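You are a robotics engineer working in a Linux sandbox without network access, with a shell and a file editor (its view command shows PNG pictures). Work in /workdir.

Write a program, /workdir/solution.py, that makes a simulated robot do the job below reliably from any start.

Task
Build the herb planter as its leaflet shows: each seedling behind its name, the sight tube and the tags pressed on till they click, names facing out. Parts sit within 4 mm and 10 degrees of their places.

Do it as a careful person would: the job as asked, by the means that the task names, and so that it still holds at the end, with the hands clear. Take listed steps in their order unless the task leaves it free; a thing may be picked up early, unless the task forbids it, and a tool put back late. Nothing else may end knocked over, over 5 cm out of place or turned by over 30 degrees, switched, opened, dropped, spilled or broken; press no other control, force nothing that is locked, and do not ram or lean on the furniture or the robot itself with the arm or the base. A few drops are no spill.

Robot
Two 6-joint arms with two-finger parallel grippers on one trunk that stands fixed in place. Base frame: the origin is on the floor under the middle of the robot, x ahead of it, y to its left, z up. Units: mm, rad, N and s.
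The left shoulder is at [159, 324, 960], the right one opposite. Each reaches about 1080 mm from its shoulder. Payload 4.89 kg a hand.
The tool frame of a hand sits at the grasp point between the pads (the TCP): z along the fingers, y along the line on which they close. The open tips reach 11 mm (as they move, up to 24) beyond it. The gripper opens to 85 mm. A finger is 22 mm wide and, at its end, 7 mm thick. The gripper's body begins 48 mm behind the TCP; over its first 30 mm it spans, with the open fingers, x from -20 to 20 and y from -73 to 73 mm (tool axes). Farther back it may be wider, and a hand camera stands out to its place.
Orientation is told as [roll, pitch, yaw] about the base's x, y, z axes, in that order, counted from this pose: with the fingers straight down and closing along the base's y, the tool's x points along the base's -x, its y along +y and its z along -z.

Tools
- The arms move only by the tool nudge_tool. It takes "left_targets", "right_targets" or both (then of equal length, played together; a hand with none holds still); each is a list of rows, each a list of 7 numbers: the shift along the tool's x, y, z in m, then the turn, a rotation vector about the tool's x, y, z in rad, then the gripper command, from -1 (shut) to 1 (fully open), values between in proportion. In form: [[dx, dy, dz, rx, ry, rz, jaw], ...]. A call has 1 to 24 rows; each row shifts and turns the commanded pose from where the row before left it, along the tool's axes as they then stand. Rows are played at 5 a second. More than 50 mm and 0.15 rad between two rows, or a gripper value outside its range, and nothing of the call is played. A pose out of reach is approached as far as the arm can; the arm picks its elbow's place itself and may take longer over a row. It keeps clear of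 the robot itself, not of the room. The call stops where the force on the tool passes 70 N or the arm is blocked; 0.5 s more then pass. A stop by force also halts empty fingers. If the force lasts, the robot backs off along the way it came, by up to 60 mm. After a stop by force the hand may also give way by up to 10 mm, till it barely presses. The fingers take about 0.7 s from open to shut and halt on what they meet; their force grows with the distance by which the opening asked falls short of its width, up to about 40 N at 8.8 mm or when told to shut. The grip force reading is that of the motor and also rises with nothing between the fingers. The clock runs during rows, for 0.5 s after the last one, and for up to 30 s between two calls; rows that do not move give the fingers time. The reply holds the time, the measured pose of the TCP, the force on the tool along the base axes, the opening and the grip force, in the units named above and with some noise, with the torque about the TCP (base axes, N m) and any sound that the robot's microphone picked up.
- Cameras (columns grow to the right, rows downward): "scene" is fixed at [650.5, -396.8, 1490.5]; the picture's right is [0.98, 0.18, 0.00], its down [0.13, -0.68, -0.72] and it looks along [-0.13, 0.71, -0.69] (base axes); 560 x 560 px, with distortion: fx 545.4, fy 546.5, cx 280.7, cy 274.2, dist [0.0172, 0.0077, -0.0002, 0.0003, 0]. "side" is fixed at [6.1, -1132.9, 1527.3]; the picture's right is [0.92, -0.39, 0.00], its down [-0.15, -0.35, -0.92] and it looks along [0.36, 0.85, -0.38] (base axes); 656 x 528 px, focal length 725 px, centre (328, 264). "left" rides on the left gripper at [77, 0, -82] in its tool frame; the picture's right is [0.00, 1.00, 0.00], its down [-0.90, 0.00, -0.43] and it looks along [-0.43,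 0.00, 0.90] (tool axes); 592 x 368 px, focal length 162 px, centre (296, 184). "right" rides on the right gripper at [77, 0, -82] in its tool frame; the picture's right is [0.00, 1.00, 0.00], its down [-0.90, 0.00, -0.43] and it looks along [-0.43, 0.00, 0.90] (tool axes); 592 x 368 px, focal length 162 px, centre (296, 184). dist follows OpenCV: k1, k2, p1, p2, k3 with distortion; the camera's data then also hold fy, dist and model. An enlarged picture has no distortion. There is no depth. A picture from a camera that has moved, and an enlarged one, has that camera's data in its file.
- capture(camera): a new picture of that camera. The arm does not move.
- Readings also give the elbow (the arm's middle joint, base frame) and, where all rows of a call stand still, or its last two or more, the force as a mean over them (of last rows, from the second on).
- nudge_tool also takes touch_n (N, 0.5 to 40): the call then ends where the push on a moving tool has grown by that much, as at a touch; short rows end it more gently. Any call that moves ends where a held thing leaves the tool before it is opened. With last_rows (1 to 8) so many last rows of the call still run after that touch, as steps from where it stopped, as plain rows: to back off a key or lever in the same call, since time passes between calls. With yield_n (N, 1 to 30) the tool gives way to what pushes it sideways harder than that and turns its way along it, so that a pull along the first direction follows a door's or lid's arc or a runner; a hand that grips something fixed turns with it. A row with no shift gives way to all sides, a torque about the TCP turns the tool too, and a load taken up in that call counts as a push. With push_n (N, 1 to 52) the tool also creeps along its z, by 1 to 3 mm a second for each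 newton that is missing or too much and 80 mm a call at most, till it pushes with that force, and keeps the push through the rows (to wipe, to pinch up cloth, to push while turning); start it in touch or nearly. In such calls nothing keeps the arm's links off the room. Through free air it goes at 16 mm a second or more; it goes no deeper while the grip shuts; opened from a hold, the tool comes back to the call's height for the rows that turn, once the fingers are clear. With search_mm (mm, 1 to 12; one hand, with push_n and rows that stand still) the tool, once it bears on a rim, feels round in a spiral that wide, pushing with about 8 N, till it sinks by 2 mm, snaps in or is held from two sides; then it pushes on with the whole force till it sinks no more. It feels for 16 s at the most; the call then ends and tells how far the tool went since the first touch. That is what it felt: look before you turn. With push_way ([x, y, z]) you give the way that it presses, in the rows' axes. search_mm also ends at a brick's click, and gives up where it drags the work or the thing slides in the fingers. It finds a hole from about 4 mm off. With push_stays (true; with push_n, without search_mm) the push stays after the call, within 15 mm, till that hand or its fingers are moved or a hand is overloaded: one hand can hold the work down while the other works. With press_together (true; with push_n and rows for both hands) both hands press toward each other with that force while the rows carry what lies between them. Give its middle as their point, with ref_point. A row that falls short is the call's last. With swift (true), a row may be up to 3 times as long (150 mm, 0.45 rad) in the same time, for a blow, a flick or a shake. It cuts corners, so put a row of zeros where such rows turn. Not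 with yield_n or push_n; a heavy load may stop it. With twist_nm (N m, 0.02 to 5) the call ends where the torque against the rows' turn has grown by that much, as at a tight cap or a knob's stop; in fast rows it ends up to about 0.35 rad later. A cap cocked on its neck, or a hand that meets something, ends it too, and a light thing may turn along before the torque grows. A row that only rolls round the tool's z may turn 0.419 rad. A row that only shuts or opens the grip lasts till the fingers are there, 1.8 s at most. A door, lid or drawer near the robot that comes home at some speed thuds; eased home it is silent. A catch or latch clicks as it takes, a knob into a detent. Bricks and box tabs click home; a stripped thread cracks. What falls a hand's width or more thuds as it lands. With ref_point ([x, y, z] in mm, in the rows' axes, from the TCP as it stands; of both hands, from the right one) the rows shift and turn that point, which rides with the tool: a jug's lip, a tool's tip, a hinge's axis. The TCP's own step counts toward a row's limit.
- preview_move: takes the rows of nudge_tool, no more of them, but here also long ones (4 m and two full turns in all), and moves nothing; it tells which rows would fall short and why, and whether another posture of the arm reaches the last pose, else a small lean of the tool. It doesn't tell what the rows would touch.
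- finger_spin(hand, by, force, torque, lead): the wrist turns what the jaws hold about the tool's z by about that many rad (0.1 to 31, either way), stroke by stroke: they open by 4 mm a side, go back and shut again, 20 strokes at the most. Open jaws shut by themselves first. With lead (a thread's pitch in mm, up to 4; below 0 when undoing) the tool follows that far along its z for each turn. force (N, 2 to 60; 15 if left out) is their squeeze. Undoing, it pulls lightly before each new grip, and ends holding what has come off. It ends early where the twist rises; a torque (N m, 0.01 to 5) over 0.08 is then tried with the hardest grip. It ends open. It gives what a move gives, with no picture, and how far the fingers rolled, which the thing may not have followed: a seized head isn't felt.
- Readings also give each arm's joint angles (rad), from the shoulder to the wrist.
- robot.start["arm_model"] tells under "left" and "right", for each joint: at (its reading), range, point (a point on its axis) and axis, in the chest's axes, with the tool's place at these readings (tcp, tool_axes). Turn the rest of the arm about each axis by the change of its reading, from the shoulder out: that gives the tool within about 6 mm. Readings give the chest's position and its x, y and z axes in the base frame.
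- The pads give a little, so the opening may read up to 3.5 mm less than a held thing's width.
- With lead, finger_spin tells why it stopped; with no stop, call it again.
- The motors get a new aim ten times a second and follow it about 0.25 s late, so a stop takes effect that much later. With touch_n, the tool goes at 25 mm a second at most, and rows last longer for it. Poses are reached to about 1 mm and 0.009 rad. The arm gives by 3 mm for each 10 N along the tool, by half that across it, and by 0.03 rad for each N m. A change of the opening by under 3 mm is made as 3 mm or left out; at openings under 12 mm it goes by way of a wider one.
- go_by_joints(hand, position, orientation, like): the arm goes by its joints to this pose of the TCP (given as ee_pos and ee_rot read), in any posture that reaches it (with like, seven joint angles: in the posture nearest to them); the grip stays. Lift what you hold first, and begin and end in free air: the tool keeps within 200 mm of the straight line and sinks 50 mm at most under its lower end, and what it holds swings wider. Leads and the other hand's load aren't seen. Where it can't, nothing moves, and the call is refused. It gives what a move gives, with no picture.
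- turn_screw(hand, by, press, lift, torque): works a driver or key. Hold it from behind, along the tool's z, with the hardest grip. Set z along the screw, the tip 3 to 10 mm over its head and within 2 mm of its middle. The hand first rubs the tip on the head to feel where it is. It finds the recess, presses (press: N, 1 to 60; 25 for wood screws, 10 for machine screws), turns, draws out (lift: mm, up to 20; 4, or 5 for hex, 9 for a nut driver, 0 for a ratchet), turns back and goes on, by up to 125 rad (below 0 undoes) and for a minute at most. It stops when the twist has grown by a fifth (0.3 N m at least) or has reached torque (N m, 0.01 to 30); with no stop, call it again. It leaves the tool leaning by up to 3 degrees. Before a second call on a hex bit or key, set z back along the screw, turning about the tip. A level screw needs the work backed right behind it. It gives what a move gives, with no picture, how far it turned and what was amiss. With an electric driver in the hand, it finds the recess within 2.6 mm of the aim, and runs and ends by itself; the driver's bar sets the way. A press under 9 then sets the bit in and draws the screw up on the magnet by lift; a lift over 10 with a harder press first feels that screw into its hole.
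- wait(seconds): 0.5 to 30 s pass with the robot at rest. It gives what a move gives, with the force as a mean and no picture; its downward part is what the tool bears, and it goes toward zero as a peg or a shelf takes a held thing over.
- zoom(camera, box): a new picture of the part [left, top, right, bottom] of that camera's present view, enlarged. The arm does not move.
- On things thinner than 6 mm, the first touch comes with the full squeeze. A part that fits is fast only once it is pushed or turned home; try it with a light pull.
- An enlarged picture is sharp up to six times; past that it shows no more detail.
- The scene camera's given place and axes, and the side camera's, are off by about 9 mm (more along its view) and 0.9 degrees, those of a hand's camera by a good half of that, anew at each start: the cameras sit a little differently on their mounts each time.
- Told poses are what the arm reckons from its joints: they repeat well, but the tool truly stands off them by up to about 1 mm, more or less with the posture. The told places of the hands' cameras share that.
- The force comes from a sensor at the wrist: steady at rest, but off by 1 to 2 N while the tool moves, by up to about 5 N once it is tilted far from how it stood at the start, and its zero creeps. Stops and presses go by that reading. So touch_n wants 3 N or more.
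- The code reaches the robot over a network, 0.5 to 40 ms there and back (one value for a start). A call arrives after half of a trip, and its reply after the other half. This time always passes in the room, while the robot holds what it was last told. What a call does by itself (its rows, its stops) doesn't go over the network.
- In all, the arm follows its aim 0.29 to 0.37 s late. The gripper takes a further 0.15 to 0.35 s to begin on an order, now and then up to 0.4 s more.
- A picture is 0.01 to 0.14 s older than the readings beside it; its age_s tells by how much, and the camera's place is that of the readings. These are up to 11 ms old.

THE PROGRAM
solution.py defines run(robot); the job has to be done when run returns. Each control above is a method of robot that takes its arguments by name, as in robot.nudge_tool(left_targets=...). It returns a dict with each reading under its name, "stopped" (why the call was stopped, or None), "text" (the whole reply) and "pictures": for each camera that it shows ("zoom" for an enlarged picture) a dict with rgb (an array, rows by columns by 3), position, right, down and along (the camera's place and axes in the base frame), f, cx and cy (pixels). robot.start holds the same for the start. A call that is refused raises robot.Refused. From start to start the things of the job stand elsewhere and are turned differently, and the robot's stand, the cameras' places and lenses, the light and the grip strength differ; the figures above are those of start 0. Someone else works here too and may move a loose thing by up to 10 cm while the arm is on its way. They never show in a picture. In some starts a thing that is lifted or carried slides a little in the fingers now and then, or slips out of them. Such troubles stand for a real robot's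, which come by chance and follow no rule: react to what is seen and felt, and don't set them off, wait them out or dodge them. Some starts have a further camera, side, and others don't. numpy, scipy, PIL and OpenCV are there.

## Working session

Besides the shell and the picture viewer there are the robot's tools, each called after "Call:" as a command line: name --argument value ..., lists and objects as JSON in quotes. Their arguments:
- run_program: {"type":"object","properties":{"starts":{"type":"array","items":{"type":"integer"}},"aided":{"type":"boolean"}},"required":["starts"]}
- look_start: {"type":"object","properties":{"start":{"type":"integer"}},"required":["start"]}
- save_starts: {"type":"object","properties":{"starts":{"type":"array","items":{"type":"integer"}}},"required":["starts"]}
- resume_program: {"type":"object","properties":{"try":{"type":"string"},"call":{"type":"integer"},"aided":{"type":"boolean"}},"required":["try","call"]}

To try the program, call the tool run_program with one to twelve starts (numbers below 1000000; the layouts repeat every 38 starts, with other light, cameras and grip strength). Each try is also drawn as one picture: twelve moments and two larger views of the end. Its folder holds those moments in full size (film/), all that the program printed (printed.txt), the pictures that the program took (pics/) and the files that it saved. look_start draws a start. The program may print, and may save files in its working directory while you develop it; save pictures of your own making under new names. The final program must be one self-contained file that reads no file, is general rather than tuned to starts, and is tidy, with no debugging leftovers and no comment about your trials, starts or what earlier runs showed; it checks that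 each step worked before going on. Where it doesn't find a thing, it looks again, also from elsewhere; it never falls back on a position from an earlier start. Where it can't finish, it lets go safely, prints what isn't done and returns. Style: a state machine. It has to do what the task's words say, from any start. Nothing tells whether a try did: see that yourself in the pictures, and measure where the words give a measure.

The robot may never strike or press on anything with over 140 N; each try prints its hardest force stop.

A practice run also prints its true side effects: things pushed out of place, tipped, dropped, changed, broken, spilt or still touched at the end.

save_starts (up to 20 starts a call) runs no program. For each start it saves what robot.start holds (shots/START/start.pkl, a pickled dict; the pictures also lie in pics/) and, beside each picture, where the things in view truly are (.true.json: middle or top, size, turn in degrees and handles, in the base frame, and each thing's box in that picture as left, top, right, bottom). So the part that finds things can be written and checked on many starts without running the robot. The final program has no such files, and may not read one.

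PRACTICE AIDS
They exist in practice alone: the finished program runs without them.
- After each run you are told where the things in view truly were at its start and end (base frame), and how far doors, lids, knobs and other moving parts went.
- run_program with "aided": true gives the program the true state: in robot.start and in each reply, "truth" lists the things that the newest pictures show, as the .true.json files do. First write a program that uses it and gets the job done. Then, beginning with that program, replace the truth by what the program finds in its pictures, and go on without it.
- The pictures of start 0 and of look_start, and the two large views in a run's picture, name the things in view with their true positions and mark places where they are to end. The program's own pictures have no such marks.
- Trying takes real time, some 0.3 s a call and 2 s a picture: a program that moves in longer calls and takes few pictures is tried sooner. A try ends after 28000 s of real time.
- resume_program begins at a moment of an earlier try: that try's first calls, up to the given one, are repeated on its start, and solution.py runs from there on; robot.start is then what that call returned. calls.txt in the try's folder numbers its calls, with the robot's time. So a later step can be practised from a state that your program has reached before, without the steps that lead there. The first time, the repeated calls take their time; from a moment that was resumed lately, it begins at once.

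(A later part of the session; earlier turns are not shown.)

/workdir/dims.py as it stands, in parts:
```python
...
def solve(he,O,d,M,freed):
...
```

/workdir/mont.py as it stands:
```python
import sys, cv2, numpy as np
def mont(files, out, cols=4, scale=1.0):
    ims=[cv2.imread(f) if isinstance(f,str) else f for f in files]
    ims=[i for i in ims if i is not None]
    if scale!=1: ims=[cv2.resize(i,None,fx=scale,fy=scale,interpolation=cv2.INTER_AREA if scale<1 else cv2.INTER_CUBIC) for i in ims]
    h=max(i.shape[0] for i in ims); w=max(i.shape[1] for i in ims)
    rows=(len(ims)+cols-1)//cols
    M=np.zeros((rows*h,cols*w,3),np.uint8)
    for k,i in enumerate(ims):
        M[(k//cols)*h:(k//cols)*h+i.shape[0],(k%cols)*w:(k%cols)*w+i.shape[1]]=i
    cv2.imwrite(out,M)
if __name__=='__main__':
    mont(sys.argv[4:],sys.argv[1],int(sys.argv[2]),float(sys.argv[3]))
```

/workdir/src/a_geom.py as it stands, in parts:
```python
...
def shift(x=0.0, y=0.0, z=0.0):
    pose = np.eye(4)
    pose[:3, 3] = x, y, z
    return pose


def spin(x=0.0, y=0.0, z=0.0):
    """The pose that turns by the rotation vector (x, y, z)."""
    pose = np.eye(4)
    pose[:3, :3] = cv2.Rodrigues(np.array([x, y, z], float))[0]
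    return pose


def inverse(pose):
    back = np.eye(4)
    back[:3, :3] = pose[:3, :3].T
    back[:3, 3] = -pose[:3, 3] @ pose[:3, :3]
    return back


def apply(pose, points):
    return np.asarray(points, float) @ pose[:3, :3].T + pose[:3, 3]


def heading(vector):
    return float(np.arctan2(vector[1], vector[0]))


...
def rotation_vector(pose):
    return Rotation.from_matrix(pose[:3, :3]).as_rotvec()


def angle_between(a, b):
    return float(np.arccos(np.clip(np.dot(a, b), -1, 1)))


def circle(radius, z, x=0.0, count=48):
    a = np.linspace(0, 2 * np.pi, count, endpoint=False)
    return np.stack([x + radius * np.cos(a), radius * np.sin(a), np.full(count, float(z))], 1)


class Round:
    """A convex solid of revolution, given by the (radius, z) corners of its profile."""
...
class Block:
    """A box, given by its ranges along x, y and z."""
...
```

View /workdir/v/a.png

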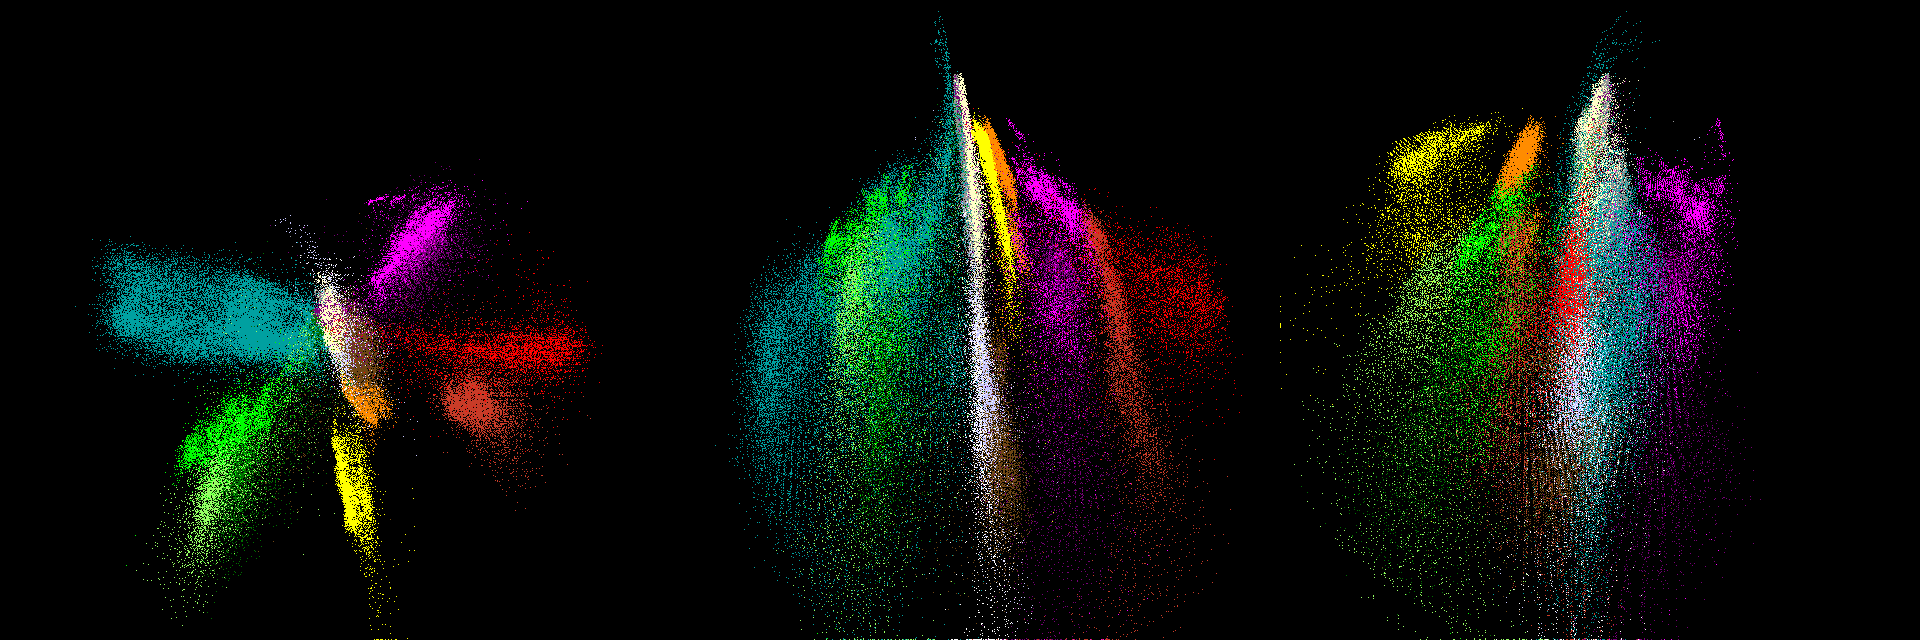

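```bash
cd /workdir; cat > src/b_kit.py <<'E'
# ------------------------------------------------------------------- the kit
# A part's frame lies in the middle of its foot, with z up. On the trough and the
# deck x points to the float's end; the shelf and the names are on the -y side.

STATIONS = (-94.0, -28.0, 38.0)     # pegs and holes along the trough
GAUGE = 102.0                       # the float's ring and the deck's bushing
SHELF_PEGS = -55.3
HERBS = ("basil", "coriander", "chive")
TAGS = ("purple tag", "green tag", "yellow tag")


class Shape:
    """What a kind of part looks like and how it can rest on the table."""

    def __init__(self, pieces, rims=(), holes=(), lying=(), round_=True):
        self.pieces = pieces        # convex solids; those with no colour only hide things
        self.rims = rims            # edges on upper faces, as closed rows of corners
        self.holes = np.array(holes, float).reshape(-1, 3)
        self.lying = [rad(a) for a in lying]
        self.round = round_
        self.solid = np.vstack([p.vertices for p in pieces if p.colour])
        self.middle = np.array([0, 0, self.solid[:, 2].max() / 2])
        corners = np.vstack([p.vertices for p in pieces])
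        self.extent = np.linalg.norm(corners - self.middle, axis=1).max()
        self.colour = next(p.colour for p in pieces if p.colour)

    def resting(self, x, y, level, yaw=0.0, tip=0.0):
        """The pose with the middle over (x, y), tipped about its x, lying on that level."""
        pose = shift(x, y) @ spin(z=yaw) @ spin(x=tip) @ shift(*-self.middle)
        return shift(z=level - apply(pose, self.solid)[:, 2].min()) @ pose


def make_shapes():
    opening = np.array([(-131.5, -31.5, 63.5), (131.5, -31.5, 63.5), (131.5, 31.5, 63.5), (-131.5, 31.5, 63.5)])
    seedling = Shape([Round("dark", (15.5, 0), (17.8, 11), (17.8, 55)), Round(None, (8, 55), (22, 72), (22, 102))],
                     lying=[90])
    shapes = {
        "trough": Shape([Block("teal", (-134.7, 134.7), (-34.7, 34.7), (0, 63.5)),
                         Block("teal", (-122.1, 65.8), (-67.8, -34.7), (0, 8))], rims=[opening], round_=False),
        "deck": Shape([Block("wood", (-130.9, 130.9), (-30.9, 30.9), (0, 13.3)),
                       Round(None, (8.5, 13.3), (8.5, 22.3), x=GAUGE)],
                      rims=[circle(22.4, 13.3, x) for x in STATIONS] + [circle(8.5, 22.3, GAUGE), circle(5.3, 22.3, GAUGE)],
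                      holes=[(x, 0, 5) for x in STATIONS], round_=False),
        "wick": Shape([Round("dark", (10.9, 0), (10.9, 24.9))], rims=[circle(4.4, 24.9)], lying=[90]),
        "float": Shape([Round("red", (3.3, 20.3), (3.3, 84.5)), Round("white", (13, 0), (13, 20.3))], lying=[90, 98.5]),
        "tube": Shape([Round("dark", (13.4, 0), (13.4, 9.3)), Round("dark", (12.2, 40.4), (12.2, 45.8))], lying=[91.7]),
        "pot": Shape([Round("clay", (20.8, 0), (22.5, 39.1)), Round("clay", (25.9, 39.1), (25.9, 49.7))],
                     rims=[circle(18.65, 49.7)], lying=[82.6]),
    }
    shapes.update({herb: seedling for herb in HERBS})
    for tag in TAGS:
        colour = tag.split()[0]
        shapes[tag] = Shape([Round(colour, (9.5, 0), (9.5, 14.2)), Block(colour, (-24.5, 24.5), (-2.3, 2.3), (14.5, 33.8))],
                            lying=[108], round_=False)
    return shapes


SHAPES = make_shapes()
KIT = {"wick": 3, "float": 1, "deck": 1, "tube": 1, "pot": 3, **{kind: 1 for kind in HERBS + TAGS}}


class Part:
    def __init__(self, kind, pose, score=1.0):
        self.kind, self.shape, self.pose, self.score = kind, SHAPES[kind], pose, score

    @property
    def middle(self):
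        return apply(self.pose, self.shape.middle)

    @property
    def upright(self):
        return self.pose[2, 2] > 0.9

    def distance(self, points):
        local = apply(inverse(self.pose), points)
        return np.min([piece.distance(local) for piece in self.shape.pieces], 0)


# ------------------------------------------------------------------ the hand

TOOL_DOWN = np.diag([-1.0, 1.0, -1.0, 1.0])
CAMERA_IN_TOOL = np.array([[0, -0.9024, -0.431, 77], [1, 0, 0, 0], [0, -0.431, 0.9024, -82], [0, 0, 0, 1]])
CAMERA_SIZE = np.array([592.0, 368.0])
CAMERA_FOCUS = 161.6
FULL_OPENING = 85.0


def tip_reach(opening):
    """How far the fingertips reach beyond the TCP; they swing on links."""
    return np.sqrt(57.5 ** 2 - (opening / 2 - 5.7) ** 2) - 33.2


def finger_links(opening):
    """The bars of one finger as (y, z) of both ends, half thickness and half width."""
    y, tip = opening / 2, tip_reach(opening)
    knuckle = np.interp(opening, (0, 36, 60, 85), (56.6, 62, 64, 63.7)), np.interp(opening, (0, 85), (-63, -89))
    return [((y + 3.5, tip - 3.5), (y + 3.5, tip - 36), 3.5, 11),
            ((y + 10, tip - 10), (y + 10, tip - 40), 3.5, 7),
            ((y + 8.5, tip - 45), (y + 27, tip - 51), 6, 14),
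            ((y + 27, tip - 51), knuckle, 6, 14),
            ((y + 8.5, tip - 45), (13.3, -79), 6, 19.5)]


def hand_solids(opening):
    """Convex pieces of the fingers and the palm in the tool's frame."""
    solids = [Block(None, (-20, 20), (-30, 30), (-75, -48)).vertices]
    for *ends, thick, wide in finger_links(opening):
        bar = np.array([(x, y + dy, z + dz) for y, z in ends for x in (-wide, wide)
                        for dy in (-thick, thick) for dz in (-thick, thick)])
        solids += [bar, bar * (1, -1, 1)]
    return solids


E
cat > src/c_vision.py <<'E'
# -------------------------------------------------------------------- seeing

def ramp(value, zero, one):
    return np.clip((value - zero) / (one - zero), 0, 1)


# How much a pixel looks like a colour, from log(R/G), log(B/G) and the log of its
# brightness, all taken relative to the table top.
COLOURS = {
    "teal": lambda r, b, l: ramp(r, -0.03, -0.12) * ramp(b, -0.42, -0.28) * ramp(b, 0.6, 0.4),
    "green": lambda r, b, l: ramp(r, -0.04, -0.16) * ramp(b, -0.2, -0.36),
    "blue": lambda r, b, l: ramp(r, -0.05, -0.2) * ramp(b, 0.3, 0.5),
    "wood": lambda r, b, l: ramp(b, -0.16, -0.28) * ramp(b, -0.72, -0.58) * ramp(r, 0.03, 0.1) * ramp(r, 0.55, 0.42)
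    * ramp(l, -1.7, -1.2),
    "yellow": lambda r, b, l: ramp(b, -0.48, -0.64) * ramp(r, -0.12, 0) * ramp(r, 0.5, 0.38) * ramp(l, -1.7, -1.3),
    "purple": lambda r, b, l: ramp(r, 0.13, 0.27) * ramp(b, 0.04, 0.18) * ramp(l, -2.4, -1.9),
    "clay": lambda r, b, l: ramp(r, 0.38, 0.58) * ramp(b, 0.05, -0.2),
    "red": lambda r, b, l: ramp(r, 0.35, 0.7) * ramp(b + 0.1 * r, -0.36, -0.22) * ramp(b, 0.25, 0.1),
    "dark": lambda r, b, l: ramp(l, -0.7, -1.25) * ramp(r, -0.16, -0.02) * ramp(r, 0.55, 0.38),
    "pale": lambda r, b, l: ramp(np.abs(r - 0.04), 0.2, 0.12) * ramp(np.abs(b), 0.27, 0.17) * ramp(l, -1.2, -0.85),
}


def sample(image, pixels):
    """Bilinear samples of an image at an array of (column, row) places."""
    flat = pixels.reshape(-1, 2).astype(np.float32)
    padded = np.vstack([flat, np.zeros((-len(flat) % 512, 2), np.float32)]).reshape(-1, 512, 2)
    values = cv2.remap(image, padded, None, cv2.INTER_LINEAR, borderMode=cv2.BORDER_REPLICATE)
    return values.reshape(-1, *image.shape[2:])[:len(flat)].reshape(pixels.shape[:-1] + image.shape[2:])


class Camera:
    """What is learnt about the hand camera: its place on the mount and its colour cast."""

    def __init__(self):
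        self.mount = np.eye(4)
        self.white = np.ones(3)


class View:
    """One picture of the hand camera."""

    def __init__(self, picture, camera, opening):
        self.camera, self.opening = camera, opening
        self.rgb = cv2.GaussianBlur(picture["rgb"].astype(np.float32), (0, 0), 0.7)
        self.size = np.array(self.rgb.shape[1::-1])
        self.focus, self.centre = picture["f"], np.array([picture["cx"], picture["cy"]]) - 0.5
        self.told = shift(*picture["position"])
        axes = np.stack([picture["right"], picture["down"], picture["along"]], 1)
        self.told[:3, :3] = Rotation.from_matrix(axes).as_matrix()
        self.tool = self.told @ inverse(CAMERA_IN_TOOL)
        self.tints, self.fingers = {}, None

    @property
    def pose(self):
        return self.told @ self.camera.mount

    def project(self, points):
        """The pixels of points and how many pixels a millimetre takes there."""
        local = apply(inverse(self.pose), points)
        scale = self.focus / np.maximum(local[..., 2], 5.0)
        return local[..., :2] * scale[..., None] + self.centre, scale

    def ground(self, pixels, level):
        """Where the rays of pixels meet a level."""
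        pose = self.pose
        rays = np.c_[(pixels - self.centre) / self.focus, np.ones(len(pixels))] @ pose[:3, :3].T
        return pose[:3, 3] + rays * ((level - pose[2, 3]) / np.minimum(rays[:, 2:], -1e-3))

    def tint(self, colour):
        if colour not in self.tints:
            rgb = (cv2.GaussianBlur(self.rgb, (0, 0), 0.5) / self.camera.white + 0.04).astype(np.float32)
            log = np.log(rgb)
            self.tints[colour] = COLOURS[colour](log[..., 0] - log[..., 1], log[..., 2] - log[..., 1], np.log(rgb.mean(2)))
        return self.tints[colour]

    def cover(self, solids, grow=0.0):
        """A mask of convex solids, each given by its vertices, grown by some millimetres."""
        mask = np.zeros(self.rgb.shape[:2], np.uint8)
        for vertices in solids:
            pixels, scale = self.project(vertices)
            if scale.min() < self.focus / 6:
                hull = cv2.convexHull(np.round(np.clip(pixels, -9000, 9000)).astype(np.int32))
                cv2.fillConvexPoly(mask, hull, 1)
                if grow:
                    cv2.polylines(mask, [hull], True, 1, int(np.clip(2 * grow * scale.min(), 1, 60)))
        return mask

    def shows(self, pixels, hidden=None):
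        """Which pixels lie in the picture, clear of the fingers and of a further mask."""
        if self.fingers is None:
            self.fingers = self.cover([apply(self.tool, solid) for solid in hand_solids(self.opening)], 1.0)
        mask = self.fingers if hidden is None else self.fingers | hidden
        inside = ((pixels > 3) & (pixels < self.size - 4)).all(-1)
        index = np.clip(np.round(pixels), 0, self.size - 1).astype(int)
        return inside & (mask[index[..., 1], index[..., 0]] == 0)

    def hidden_by(self, others, part):
        """The mask of the other parts that stand between the camera and a part."""
        eye = self.pose[:3, 3]
        solids = []
        for other in others:
            if other is not part:
                for piece in other.shape.pieces:
                    vertices = apply(other.pose, piece.vertices)
                    spot = vertices.mean(0)
                    nearest = apply(part.pose, np.clip(apply(inverse(part.pose), spot),
                                                       part.shape.solid.min(0), part.shape.solid.max(0)))
                    if other.kind in ("trough", "deck"):
                        ray = part.middle + np.linspace(0.05, 0.6, 12)[:, None] * (eye - part.middle)
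                        if piece.distance(apply(inverse(other.pose), ray)).min() > part.shape.extent / 3 \
                                or vertices[:, 2].max() < part.middle[2]:
                            continue
                    elif np.linalg.norm(spot - eye) > np.linalg.norm(nearest - eye) + 5:
                        continue
                    solids.append(vertices)
        return self.cover(solids, 1.0)


def trace(view, vertices, pose, spacing):
    """Points along the outline of a convex solid, in its own frame, and their outward normals in the picture."""
    pixels, scale = view.project(apply(pose, vertices))
    start = cv2.convexHull(pixels.astype(np.float32), returnPoints=False)[:, 0]
    end = np.roll(start, -1)
    sides = pixels[end] - pixels[start]
    lengths = np.maximum(np.linalg.norm(sides, axis=1), 1e-9)
    way = np.r_[0, np.cumsum(lengths)]
    marks = np.linspace(0, way[-1], int(np.clip(way[-1] / max(spacing * scale.mean(), 2), 8, 300)), endpoint=False)
    side = np.searchsorted(way, marks, "right") - 1
    share = ((marks - way[side]) / lengths[side])[:, None]
    normals = sides[side][:, ::-1] * (1, -1) / lengths[side][:, None]
    return vertices[start[side]] * (1 - share) + vertices[end[side]] * share, normals


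def outlines(view, shape, pose, spacing, rims=False):
    """The visible edges of a shape, as a list of (points, normals, colour inside or None)."""
    edges = []
    eye = apply(inverse(pose), view.pose[:3, 3])
    sources = [(piece, piece.vertices) for piece in shape.pieces if piece.colour]
    if rims:
        sources += [(None, rim) for rim in shape.rims if eye[2] > rim[0, 2] + 20]
    for piece, vertices in sources:
        points, normals = trace(view, vertices, pose, spacing)
        keep = np.ones(len(points), bool)
        pixels = view.project(apply(pose, points))[0]
        for other in shape.pieces:
            in_front = np.linalg.norm(other.vertices.mean(0) - eye) < np.linalg.norm(vertices.mean(0) - eye)
            if piece and other is not piece and (other.colour == piece.colour or in_front):
                hull = cv2.convexHull(view.project(apply(pose, other.vertices))[0].astype(np.float32))[:, 0]
                sides = np.roll(hull, -1, 0) - hull
                offsets = pixels[:, None] - hull
                depth = (sides[:, 0] * offsets[..., 1] - sides[:, 1] * offsets[..., 0])
                keep &= (depth / np.maximum(np.linalg.norm(sides, axis=1), 1e-9)).min(1) < -1.5
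        if keep.any():
            colour = piece.colour if piece and piece.colour in COLOURS else None
            edges.append((points[keep], normals[keep], colour))
    return edges


def match(view, shape, pose, offsets, slack, hidden=None):
    """How well the shape's outline borders its colour when shifted by each offset; nan where it isn't in view."""
    total, seen, count = np.zeros(len(offsets)), np.zeros(len(offsets)), 0
    for points, normals, colour in outlines(view, shape, pose, max(3.0, shape.extent / 12)):
        if colour:
            pixels, scale = view.project(apply(pose, points) + offsets[:, None])
            step = normals * np.maximum(slack * scale, 1.5)[..., None]
            inner = normals * np.maximum(min(slack, 2.2) * scale, 1.5)[..., None] if shape.extent < 100 else step
            visible = view.shows(pixels + step, hidden) & view.shows(pixels - inner, hidden)
            tint = view.tint(colour)
            total += ((sample(tint, pixels - inner) - sample(tint, pixels + step)) * visible).sum(1)
            seen += visible.sum(1)
            count += len(points)
    score = total / np.maximum(seen, 1)
    if len(shape.holes):
        pixels = view.project(apply(pose, shape.holes) + offsets[:, None])[0]
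        score -= (sample(view.tint(shape.colour), pixels) * view.shows(pixels)).mean(1) / 2
    return np.where(seen > max(0.4 * count, 6), score, np.nan)


def grid(radius, step):
    line = np.arange(-round(radius / step), round(radius / step) + 1) * step
    return np.array([(x, y, 0.0) for x in line for y in line])


def search(views, shape, poses, offsets, slack, hidden=None):
    """The best of some poses, each tried at all offsets, and its score: the mean of its best views."""
    best = (-1.0, poses[0])
    for pose in poses:
        scores = np.array([match(view, shape, pose, offsets, slack, hidden) for view in views])
        ranked = -np.sort(-scores, 0)[:3]
        count = np.isfinite(ranked).sum(0)
        doubt = np.where(count < min(2, len(views)), 0.15, 0.0)
        score = np.nansum(ranked, 0) / np.maximum(count, 1) - doubt
        index = score.argmax()
        if score[index] > best[0]:
            best = (score[index], shift(*offsets[index]) @ pose)
    return best


def find_edges(view, part, reach, hidden):
    """Pairs each outline point with the clearest edge within reach mm across it."""
    found = []
    for points, normals, colour in outlines(view, part.shape, part.pose, min(2.5, part.shape.extent / 25), reach <= 1.5):
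        pixels, scale = view.project(apply(part.pose, points))
        margin = normals * (0.6 * scale[:, None] + 1)
        keep = view.shows(pixels + margin, hidden) & view.shows(pixels - margin, hidden)
        if keep.sum() < 3 or (colour is None and reach > 1.5):
            continue
        points, normals, pixels, scale = points[keep], normals[keep], pixels[keep], scale[keep]
        half = int(np.clip(2 * reach * np.median(scale), 3, 90))
        steps = np.arange(-half - 6, half + 7) / 2
        line = pixels[:, None] + normals[:, None] * steps[:, None]
        profile = sample(view.rgb, line) / view.camera.white
        slope = np.linalg.norm(profile[:, 8:-4] - profile[:, 4:-8], axis=2)
        if colour:
            tint = sample(view.tint(colour), line)
            border = np.clip(tint[:, :-12] - tint[:, 12:], 0.02, 1) * view.shows(line[:, 6:-6], hidden)
        else:
            border = np.full(slope.shape, 0.5)
        peak = np.zeros(slope.shape, bool)
        peak[:, 1:-1] = (slope[:, 1:-1] >= slope[:, :-2]) & (slope[:, 1:-1] > slope[:, 2:])
        merit = np.sqrt(slope) * border * peak
        rows, index = np.arange(len(points)), np.clip(merit.argmax(1), 1, slope.shape[1] - 2)
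        before, top, after = (slope[rows, index + k] for k in (-1, 0, 1))
        fine = np.clip((before - after) / (2 * np.minimum(before - 2 * top + after, -1e-6)), -0.5, 0.5)
        targets = pixels + normals * (steps[6:-6][index] + fine / 2)[:, None]
        weights = ramp(top, 0.015, 0.08) * ramp(border[rows, index], 0.05, 0.5) * (merit.max(1) > 0)
        found.append((points, normals, targets, weights, np.full(len(points), colour is not None)))
    return [np.concatenate(column) for column in zip(*found)]


def fit(views, parts, place, spread, reaches, others=()):
    """Fits outlines to edges. place(x) sets the poses from the unknowns x, whose likely sizes are spread.

    Returns x and the share of the coloured outline that lies on an edge in the end."""
    spread = np.asarray(spread, float)
    x, share = np.zeros(len(spread)), 0.0
    place(x)
    hidden = {(view, part): view.hidden_by(others, part) for view in views for part in parts}
    for reach in reaches:
        pairs = [(view, part, find_edges(view, part, reach, mask)) for (view, part), mask in hidden.items()]
        pairs = [pair for pair in pairs if pair[2]]
        if not pairs:
            return x, 0.0
        weights, coloured = (np.concatenate([edges[k] for _, _, edges in pairs]) for k in (3, 4))

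        def errors(values):
            place(values)
            rows = []
            for view, part, (points, normals, targets, _, _) in pairs:
                pixels, scale = view.project(apply(part.pose, points))
                rows.append(((pixels - targets) * normals).sum(1) / scale)
            return np.concatenate(rows)

        error = errors(x)
        slopes = np.stack([(errors(x + 1e-3 * spread * e) - error) / 1e-3 for e in np.eye(len(x))], 1)
        change = np.zeros(len(x))
        for width in reach * np.array([1.0, 0.6, 0.4, 0.25, 0.25]):
            trust = 0.5 * weights / (1 + ((error + slopes @ change) / width) ** 2) ** 2
            weighted = slopes.T * trust
            change = -np.linalg.solve(weighted @ slopes + np.eye(len(x)), weighted @ error + x / spread)
        x = x + change * spread
        share = float(((np.abs(errors(x)) < 0.7) & (weights > 0.3))[coloured].mean()) if coloured.any() else 0.0
    return x, share


def turn_about(part, pose, dx, dy, dz=0.0, yaw=0.0):
    """A pose shifted in the base frame and turned about the upright through the part's middle."""
    middle = apply(pose, part.shape.middle)
    return shift(*(middle + (dx, dy, dz))) @ spin(z=yaw) @ shift(*-middle) @ pose


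def refine(views, part, others=(), reaches=(3, 2, 1.2, 1.0), rise=0.01):
    """Fits a resting part's place and heading, and its height if it may rise; returns the share of outline found."""
    start = part.pose

    def place(x):
        part.pose = turn_about(part, start, *x)

    turns = not (part.shape.round and part.upright)
    return fit(views, [part], place, (10, 10, rise, 0.3 if turns else 1e-6), reaches, others)[1]


def calibrate(views, camera, parts, level):
    """Finds the camera's place on its mount and the table's height from views of the same parts."""
    starts = [part.pose for part in parts]

    def place(x):
        camera.mount = shift(*x[:3]) @ spin(*x[3:6])
        for k, (part, start) in enumerate(zip(parts, starts)):
            dx, dy, yaw = x[7 + 3 * k:10 + 3 * k]
            part.pose = turn_about(part, start, dx, dy, x[6], yaw)

    spread = [6] * 3 + [0.015] * 3 + [3] + [20, 20, 0.1] * len(parts)
    x, share = fit(views, parts, place, spread, (20, 14, 9, 6, 4, 2.5, 1.5, 1.2, 1.0, 1.0), parts)
    return level + x[6], share


E
cat > src/d_survey.py <<'E'
# ------------------------------------------------------------- the work place

class Room:
    """The table, the wall beside it and the leaflet on its stand."""

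    def __init__(self, front, left, level):
        self.front, self.left, self.level = front, left, level
        self.clutter = np.zeros((0, 3))     # points on things that are no part of the kit

    @property
    def leaflet(self):
        """The frame in the middle of the leaflet's lower edge: x up the sheet, z toward the reader."""
        return shift(self.front + 387, self.left - 312, self.level) @ spin(z=rad(-2)) @ spin(y=rad(-60))

    def distance(self, points):
        board = Block(None, (0, 330), (-212, 212), (-40, 0)).distance(apply(inverse(self.leaflet), points))
        return np.min([board, self.left + 50 - points[:, 1], self.front + 640 - points[:, 0]], 0)

    def holds(self, points, margin=0.0):
        """Which points lie over the kit's part of the table, off the leaflet."""
        points = np.atleast_2d(points)
        x, y = points[:, 0] - self.front, self.left - points[:, 1]
        under_leaflet = (x > 395 - margin) & (np.abs(y - 312) < 205 + margin)
        return (x > margin) & (x < 540 - margin) & (y > margin) & (y < 700 - margin) & ~under_leaflet


def plan_view(view, image, xs, ys, level):
    """An image as it lies on a level, rows along x and columns along y; nan where it isn't seen."""
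    x, y = np.meshgrid(xs, ys, indexing="ij")
    pixels = view.project(np.stack([x, y, np.full(x.shape, level)], -1))[0]
    seen = view.shows(pixels)
    values = sample(image, pixels)
    return np.where(seen if values.ndim == 2 else seen[..., None], values, np.nan)


def find_table(view, level):
    """The table's front and left edges from its wooden border; also sets the camera's white."""
    top = plan_view(view, view.rgb, np.arange(480, 700, 5), np.arange(-100, 500, 5), level)
    view.camera.white = np.nanpercentile(top.reshape(-1, 3), 65, axis=0)
    xs, ys = np.arange(200, 900, 2.0), np.arange(-200, 950, 2.0)
    wood = np.nan_to_num(plan_view(view, view.tint("wood"), xs, ys, level))
    pale = np.nan_to_num(plan_view(view, view.tint("pale"), xs, ys, level))
    ahead = (ys > -100) & (ys < 480)
    border, inside = wood[:, ahead].mean(1), pale[:, ahead].mean(1)
    rows = range(8, len(xs) - 130)
    merits = [border[i - 6:i].mean() + inside[i:i + 20].mean() - inside[i - 6:i].mean() for i in rows]
    row = rows[int(np.argmax(merits))]
    border = wood[row:row + 130].mean(0)
    columns = range(int(np.searchsorted(ys, 400)), len(ys) - 8)
    contrasts = [border[i:i + 5].mean() - border[i - 8:i - 1].mean() for i in columns]
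    column = columns[int(np.argmax(contrasts))]
    if max(merits) < 0.9 or max(contrasts) < 0.15:
        return None
    return Room(xs[row] - 15, ys[column] + 14, level)


def seeds(views, room, colour, height, size):
    """Places on the table where a patch of a colour, at least size mm thick, is seen."""
    places = []
    for view in views:
        scale = view.focus / (view.pose[2, 3] - room.level)
        mask = (view.tint(colour) > 0.5).astype(np.uint8)
        depth = cv2.distanceTransform(mask, cv2.DIST_L2, 3)
        window = int(12 * scale) * 2 + 1
        tops = (depth >= ndimage.maximum_filter(depth, window)) & (depth > size * scale / 2)
        pixels = np.argwhere(tops)[:, ::-1].astype(float)
        pixels = pixels[view.shows(pixels)]
        points = view.ground(pixels, room.level + height)
        places += list(points[room.holds(points, -10)])
    kept = []
    for place in places:
        if all(np.linalg.norm(place - other) > 12 for other in kept):
            kept.append(place)
    return kept


def find_board(views, room, kind):
    """The trough or the deck: the biggest patch of its colour, then its outline, either way round."""
    shape = SHAPES[kind]
    xs, ys = room.front + np.arange(18, 400, 3.0), room.left - np.arange(18, 690, 3.0)
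    level = room.level + shape.middle[2]
    layers = np.nan_to_num([plan_view(view, view.tint(shape.colour), xs, ys, level) for view in views])
    mask = ndimage.binary_closing(layers.max(0) > 0.5, iterations=2)
    mask = ndimage.binary_opening(ndimage.binary_fill_holes(mask), iterations=4)
    labels, count = ndimage.label(mask)
    if not count:
        return None
    cells = np.argwhere(labels == 1 + np.bincount(labels.ravel())[1:].argmax())
    points = np.c_[xs[cells[:, 0]], ys[cells[:, 1]]]
    x, y = points.mean(0)
    yaw = heading(np.linalg.svd(points - (x, y), full_matrices=False)[2][0])
    poses = [shape.resting(x, y, room.level, yaw + half + rad(a)) for half in (0, np.pi) for a in (-6, -3, 0, 3, 6)]
    score, pose = search(views, shape, poses, grid(32, 4), 5.0)
    return Part(kind, pose, score) if score > 0.35 else None


def attitudes(shape, place, level, lying):
    """The poses that a part may rest in at a place: standing, or on its side."""
    if not lying:
        return [shape.resting(*place[:2], level, yaw) for yaw in ([0] if shape.round else np.arange(12) * np.pi / 12)]
    return [shape.resting(*place[:2], level, yaw, tip) for yaw in np.arange(18) * np.pi / 9 for tip in shape.lying]


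def locate(views, room, kind, place, lying, radius=21):
    """The best fitting part of a kind near a place."""
    shape = SHAPES[kind]
    near = [view for view in views if view.shows(view.project(np.array([*place[:2], room.level + 15]))[0])]
    if not near:
        return None
    score, pose = search(near, shape, attitudes(shape, place, room.level, lying), grid(radius, 3), 2.5)
    if score < 0.25:
        return None
    part = Part(kind, pose)
    turns = (0,) if shape.round and not lying else (-8, -4, 0, 4, 8)
    poses = [turn_about(part, pose, 0, 0, 0, rad(a)) for a in turns]
    part.score, part.pose = search(near, shape, poses, grid(3, 1), 1.6)
    return part


def foliage(views, part):
    """How much purple leaf, green, and broad green leaf a seedling shows, as shares of its crown's outline."""
    shares = []
    for view in views:
        crown = apply(part.pose, np.vstack([circle(13, 72), circle(15, 98)]))
        pixels, scale = view.project(crown)
        if view.shows(pixels).mean() > 0.9:
            zone = view.cover([crown]) > 0
            green = (view.tint("green") > 0.5).astype(np.uint8)
            lit = green & (view.rgb[..., 1] > 0.5 * view.camera.white[1])
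            shares.append([view.tint("purple")[zone].mean(), green[zone].mean(), lit[zone].mean()])
    return np.median(shares, 0) if shares else np.zeros(3)


SEEDS = {"wick": (13, 10), "tube": (20, 4), "float": (50, 3), "pot": (35, 8), "seedling": (28, 12), "tag": (12, 3)}


def find_parts(views, room, wanted, fixed):
    """Looks for the wanted numbers of parts of each kind, off the fixed parts."""
    def candidates(kind, lying):
        family = "seedling" if kind in HERBS else kind.split()[-1]
        height, size = SEEDS[family]
        places = seeds(views, room, SHAPES[kind].colour, min(height, 15) if lying else height, size)
        places = [p for p in places if all(other.distance(p[None])[0] > 0 for other in fixed)]
        if lying:
            places = [p for p in places if all(other.score < 0.7 or other.distance(p[None])[0] > 3 for other in taken)]
        parts = [locate(views, room, kind, place, lying, 30 if family in ("seedling", "float", "pot") else 21)
                 for place in places]
        return [part for part in parts if part and part.score > 0.42 and room.holds(part.middle)[0]]

    def choose(pool):
        chosen, left = [], dict(counts)
        for part in sorted(pool, key=lambda p: -p.score):
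            core = apply(part.pose, part.shape.solid * (0.6, 0.6, 1))
            if left[part.kind] and all(other.distance(core).min() > 0 and np.linalg.norm(other.middle - part.middle) > 20
                                       for other in chosen + list(fixed)):
                chosen.append(part)
                left[part.kind] -= 1
        return chosen

    herbs = [herb for herb in HERBS if wanted.get(herb)]
    counts = {kind: count for kind, count in wanted.items() if count and kind not in HERBS and kind != "deck"}
    if herbs:
        counts[herbs[0]] = len(herbs)
    pool = [part for kind in counts for part in candidates(kind, False)]
    taken = choose(pool)
    for kind, count in counts.items():
        if sum(part.kind == kind and part.score > 0.7 for part in taken) < count or kind in TAGS + ("tube",):
            pool += candidates(kind, True)
    taken = choose(pool)
    for part in taken:
        refine(views, part, taken + list(fixed))
    name_seedlings(views, [part for part in taken if part.kind in HERBS], herbs)
    return taken


def name_seedlings(views, seedlings, herbs):
    """Basil is purple, coriander has broad light leaves and chives have thin dark ones."""
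    merits = []
    for seedling in seedlings:
        purple, green, broad = foliage(views, seedling)
        merits.append({"basil": 2 * purple - green, "coriander": green / 2 + 2 * (broad - 0.2),
                       "chive": green / 2 - 2 * (broad - 0.2)})
    names = max(itertools.permutations(herbs, len(seedlings)), key=lambda order: sum(m[h] for m, h in zip(merits, order)))
    for seedling, name in zip(seedlings, names):
        seedling.kind = name


def find_clutter(views, room, parts):
    """Points that look solid in every view and belong to no known part, such as the kit next door."""
    xs, ys = room.front + np.arange(0, 520, 4.0), room.left - np.arange(480, 860, 4.0)
    solid = [cv2.dilate(np.max([view.tint(c) for c in ("green", "blue", "red", "dark", "purple", "teal")], 0),
                        np.ones((3, 3))) for view in views]
    points = []
    for height in np.arange(8, 130, 8.0):
        layers = np.array([plan_view(view, image, xs, ys, room.level + height) for view, image in zip(views, solid)])
        seen = np.isfinite(layers).sum(0)
        cells = np.argwhere((seen >= 2) & ((layers > 0.4).sum(0) == seen))
        points.append(np.c_[xs[cells[:, 0]], ys[cells[:, 1]], np.full(len(cells), room.level + height)])
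    points = np.vstack(points)
    for part in parts:
        points = points[part.distance(points) > 14]
    return points[room.distance(points) > 10]


E
cat > t_survey.py <<'E'
import glob,pickle,sys,time
for f in sorted(glob.glob('src/[a-d]_*.py')): exec(open(f).read())
from mont import mont
HE=pickle.load(open('stats.pkl','rb'))[1]
def draw(view,parts,room=None):
    im=np.ascontiguousarray(view.rgb[...,::-1].astype(np.uint8))
    for p in parts:
        for pts,n,c in outlines(view,p.shape,p.pose,1.5,True):
            for u in view.project(apply(p.pose,pts))[0]:
                if abs(u).max()<2000: cv2.circle(im,(int(round(u[0])),int(round(u[1]))),0,(255,0,255))
    if room:
        q=view.project(apply(room.leaflet,[(0,-212,0),(0,212,0),(330,212,0),(330,-212,0)]))[0];cv2.polylines(im,[q.astype(np.int32)],True,(255,255,0))
        q=view.project(np.array([(room.front,room.left-700,room.level),(room.front,room.left,room.level),(room.front+540,room.left,room.level)]))[0];cv2.polylines(im,[q.astype(np.int32)],False,(255,255,0))
    return im
if __name__=='__main__':
  ims=[]
  for d in sorted(glob.glob('runs/007_start*')):
    if len(sys.argv)>1 and d.split('start')[1] not in sys.argv[1:]: continue
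    t0=time.time()
    S=pickle.load(open(d+'/shots.pkl','rb'));he,O=HE[d];cam=Camera()
    V=[View(s['pic'],cam,85) for s in S]
    room=find_table(V[0],740.)
    tr=find_board(V[:1],room,'trough');dk=find_board(V[:1],room,'deck')
    room.level,share=calibrate(V[5:],cam,[tr,dk],740.)
    m=np.r_[cam.mount[:3,3],100*rotation_vector(cam.mount)]
    r2=find_table(V[0],room.level)
    print(d[9:],'room',room.front,room.left,r2.front,r2.left,'lvl %.1f share %.2f'%(room.level,share),'dhe',(m-he).round(1),'sc %.2f %.2f'%(tr.score,dk.score),cam.white.round())
    r2.level=room.level;room=r2
    parts=find_parts(V[1:5],room,KIT,[tr,dk]);s=''
    for k,T in O:
        kk=k+' tag' if k in('purple','green','yellow') else k
        c=[p for p in parts+[tr,dk] if p.kind==kk]
        if not c: s+=f' MISSING {k}';continue
        tm=apply(T,SHAPES[kk].middle);p=min(c,key=lambda p:np.linalg.norm(p.middle-tm))
        e=np.linalg.norm((p.middle-tm)[:2]);a=np.degrees(angle_between(p.pose[:3,2],T[:3,2]))
        if not p.shape.round: a=max(a,np.degrees(angle_between(p.pose[:3,0],T[:3,0])));a=min(a,180-a) if p.upright and 'tag' in kk else a
        s+=f' {k[:3]}:{p.score:.2f}/{e:.1f}'+(f'/{a:.0f}d' if a>2 else '')+('!!!' if e>3 or a>8 else '')
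    print('   ',s,'t%.0f'%(time.time()-t0),[(p.kind[:3],foliage(V[1:5],p).round(2).tolist()) for p in parts if p.kind in HERBS])
    ims+=[draw(V[i],parts+[tr,dk],room) for i in(0,3,4)]
  mont(ims[:12],'v/a.png',3)
E
python3 t_survey.py
```

```text
start0 room 441.0 638.0 443.0 634.0 lvl 740.2 share 0.77 dhe [ 0.1 -0.1 -0.3 -0.1  0.1  0.2] sc 0.95 0.96 [190. 160. 120.]
     tro:0.95/0.7 dec:0.96/1.1 wic:0.86/0.7 pot:0.91/1.0 bas:0.76/1.0 wic:0.71/1.4 pot:0.91/0.9 cor:0.42/1.1 wic:0.76/0.8 pot:0.85/0.5 chi:0.80/0.4 flo:0.90/0.7 pur:0.96/1.5 gre:0.93/0.9 yel:0.57/1.8 tub:0.70/0.8 t17 [('chi', [0.0, 0.21, 0.0]), ('bas', [0.6, 0.0, 0.0]), ('cor', [0.0, 0.82, 0.55])]
start1 room 397.0 638.0 391.0 634.0 lvl 740.3 share 0.76 dhe [-0.1 -0.6 -0.  -0.2  0.   0.5] sc 0.92 0.89 [163. 142. 102.]
     tro:0.92/0.2 dec:0.89/0.7 wic:0.70/1.0 pot:0.90/1.0 bas:0.76/1.3 wic:0.78/1.5 pot:0.79/0.4 cor:0.74/1.2 wic:0.83/1.6 pot:0.91/1.0 chi:0.76/0.2 flo:0.61/0.1 pur:0.93/0.9 gre:0.85/0.6 yel:0.58/0.8 tub:0.66/1.4 t14 [('chi', [0.0, 0.3, 0.01]), ('bas', [0.49, 0.02, 0.0]), ('cor', [0.0, 0.78, 0.45])]
start10 room 443.0 642.0 443.0 634.0 lvl 740.3 share 0.78 dhe [-0.3  0.  -0.  -0.4  0.   0.1] sc 0.95 0.94 [184. 164. 126.]
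     tro:0.95/1.4 dec:0.94/1.1 wic:0.74/1.4 pot:0.93/1.6 bas:0.69/1.6 wic:0.73/1.5 pot:0.93/1.4 cor:0.71/0.8 wic:0.64/1.1 pot:0.91/1.0 chi:0.78/1.6 flo:0.49/1.6 pur:0.82/1.5 gre:0.95/0.9 yel:0.75/0.9 tub:0.74/1.6 t22 [('chi', [0.0, 0.24, 0.0]), ('cor', [0.0, 0.81, 0.44]), ('bas', [0.58, 0.05, 0.0])]
start14 room 393.0 584.0 393.0 584.0 lvl 740.9 share 0.79 dhe [-0.6  0.6 -0.3  0.1  0.3  0.1] sc 0.80 0.97 [179. 147. 112.]
     tro:0.80/0.9 dec:0.97/0.7 wic:0.81/0.7 pot:0.93/0.7 bas:0.76/0.6 wic:0.55/0.3 pot:0.95/1.1 cor:0.74/0.7 wic:0.75/0.7 pot:0.93/1.1 chi:0.55/1.4 flo:0.56/0.5 pur:0.78/0.4 gre:0.59/0.9 yel:0.90/1.3 tub:0.72/0.9 t21 [('bas', [0.55, 0.06, 0.0]), ('cor', [0.0, 0.78, 0.44]), ('chi', [0.0, 0.45, 0.01])]
start15 room 305.0 726.0 295.0 734.0 lvl 739.6 share 0.81 dhe [ 0.1 -1.1 -0.1 -0.1  0.3  0.1] sc 0.93 0.88 [220. 188. 136.]
     tro:0.93/2.0 dec:0.88/1.2 wic:0.77/1.8 pot:0.85/1.3 bas:0.81/1.9 wic:0.75/1.4 pot:0.93/2.0 cor:0.65/2.1 wic:0.87/1.7 pot:0.95/1.9 chi:0.80/1.6 flo:0.87/2.0 pur:0.61/1.8 gre:0.95/2.2 yel:0.83/1.4 tub:0.70/2.1 t18 [('bas', [0.71, 0.0, 0.0]), ('chi', [0.0, 0.33, 0.01]), ('cor', [0.0, 0.87, 0.49])]
start18 room 437.0 694.0 445.0 682.0 lvl 740.2 share 0.78 dhe [ 1.  -0.7 -0.1 -0.4  0.  -0.3] sc 0.70 0.98 [194. 163. 123.]
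     tro:0.70/1.1 dec:0.98/0.5 wic:0.96/1.0 pot:0.89/0.4 bas:0.73/1.1 wic:0.84/1.1 pot:0.98/0.7 cor:0.72/1.4 wic:0.96/98.3!!! pot:0.99/0.9 chi:0.74/0.9 flo:0.79/0.5 pur:0.92/1.3 gre:0.96/1.0 yel:0.83/1.4 tub:0.61/0.3 t18 [('chi', [0.0, 0.25, 0.0]), ('bas', [0.58, 0.0, 0.0]), ('cor', [0.0, 0.83, 0.42])]
start21 room 283.0 730.0 295.0 734.0 lvl 740.1 share 0.81 dhe [-0.  -0.9  0.  -0.3  0.   0. ] sc 0.92 0.92 [174. 151. 110.]
     tro:0.92/0.6 dec:0.92/0.3 wic:0.77/0.4 pot:0.95/0.6 bas:0.81/0.1 wic:0.82/0.7 pot:0.88/0.3 cor:0.74/0.6 wic:0.70/0.4 pot:0.88/0.1 chi:0.80/0.4 flo:0.60/0.2 pur:0.94/0.2 gre:0.79/0.2 yel:0.62/0.3 tub:0.67/0.7 t12 [('bas', [0.58, 0.0, 0.0]), ('chi', [0.0, 0.26, 0.0]), ('cor', [0.0, 0.84, 0.5])]
start23 room 425.0 694.0 431.0 684.0 lvl 739.8 share 0.75 dhe [-0.4 -1.7  0.9 -0.3  0.2  0. ] sc 0.89 0.94 [200. 178. 130.]
     tro:0.89/1.3 dec:0.94/0.5 wic:0.78/0.8 pot:0.95/0.9 bas:0.66/0.7 wic:0.57/1.0 pot:0.85/0.7 cor:0.56/0.3 wic:0.71/0.7 pot:0.86/0.7 chi:0.68/0.7 MISSING float pur:0.55/1.4 gre:0.81/1.3 yel:0.48/0.8 tub:0.63/1.3 t12 [('chi', [0.0, 0.37, 0.03]), ('bas', [0.64, 0.0, 0.0]), ('cor', [0.0, 0.83, 0.53])]
start27 room 291.0 798.0 295.0 784.0 lvl 740.1 share 0.83 dhe [-0.4 -0.6 -0.3 -0.1  0.1 -0.1] sc 0.86 0.97 [168. 145. 104.]
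     tro:0.86/1.0 dec:0.97/0.8/180d!!! wic:0.82/0.7 pot:0.90/0.4 bas:0.83/0.9 wic:0.72/0.6 pot:0.88/0.6 cor:0.78/0.3 wic:0.75/0.4 pot:0.91/0.6 chi:0.86/0.6 flo:0.91/0.3 pur:0.97/1.0 gre:0.73/0.9 yel:0.64/0.5 tub:0.78/0.1 t10 [('chi', [0.0, 0.3, 0.03]), ('bas', [0.63, 0.0, 0.0]), ('cor', [0.0, 0.81, 0.57])]
start31 room 445.0 590.0 443.0 584.0 lvl 740.3 share 0.76 dhe [-0.1 -0.5 -0.1 -0.1  0.   0.1] sc 0.89 0.94 [199. 180. 135.]
     tro:0.89/0.6 dec:0.94/0.3 wic:0.69/0.8 pot:0.88/0.3 bas:0.76/0.9 wic:0.66/0.2 pot:0.96/0.6 MISSING coriander wic:0.52/0.6 pot:0.82/0.1 chi:0.86/0.4 flo:0.82/0.8 pur:0.88/0.4 gre:0.92/0.3 yel:0.82/0.0 tub:0.75/0.6 t16 [('chi', [0.0, 0.34, 0.0]), ('bas', [0.52, 0.07, 0.04])]
start5 room 351.0 674.0 343.0 684.0 lvl 740.2 share 0.80 dhe [ 0.3 -0.5 -0.1 -0.1 -0.2  0.4] sc 0.80 0.96 [147. 121.  82.]
     tro:0.80/0.7 dec:0.96/0.5 wic:0.77/0.6 pot:0.96/0.7 bas:0.84/1.4 wic:0.68/1.1 pot:0.97/0.3 cor:0.74/1.0 wic:0.79/0.7 pot:0.92/0.6 chi:0.80/1.2 flo:0.87/0.8 pur:0.72/0.7 gre:0.71/0.8 yel:0.73/1.0 tub:0.72/0.7 t15 [('bas', [0.59, 0.03, 0.01]), ('chi', [0.0, 0.42, 0.02]), ('cor', [0.0, 0.81, 0.51])]
start7 room 389.0 636.0 395.0 634.0 lvl 740.4 share 0.78 dhe [ 0.2  0.9  0.2  0.2 -0.1  0.1] sc 0.73 0.96 [145. 120.  80.]
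     tro:0.73/1.0 dec:0.96/0.2 wic:0.85/0.5 pot:0.96/0.3 bas:0.77/0.5 wic:0.76/0.2 pot:0.99/0.4 cor:0.76/0.6 wic:0.78/0.4 pot:0.99/1.2 chi:0.82/0.3 flo:0.86/0.5 pur:0.92/0.3 gre:0.93/0.6 yel:0.80/0.5 tub:0.89/0.9 t14 [('chi', [0.0, 0.28, 0.02]), ('bas', [0.65, 0.0, 0.0]), ('cor', [0.0, 0.86, 0.62])]
```

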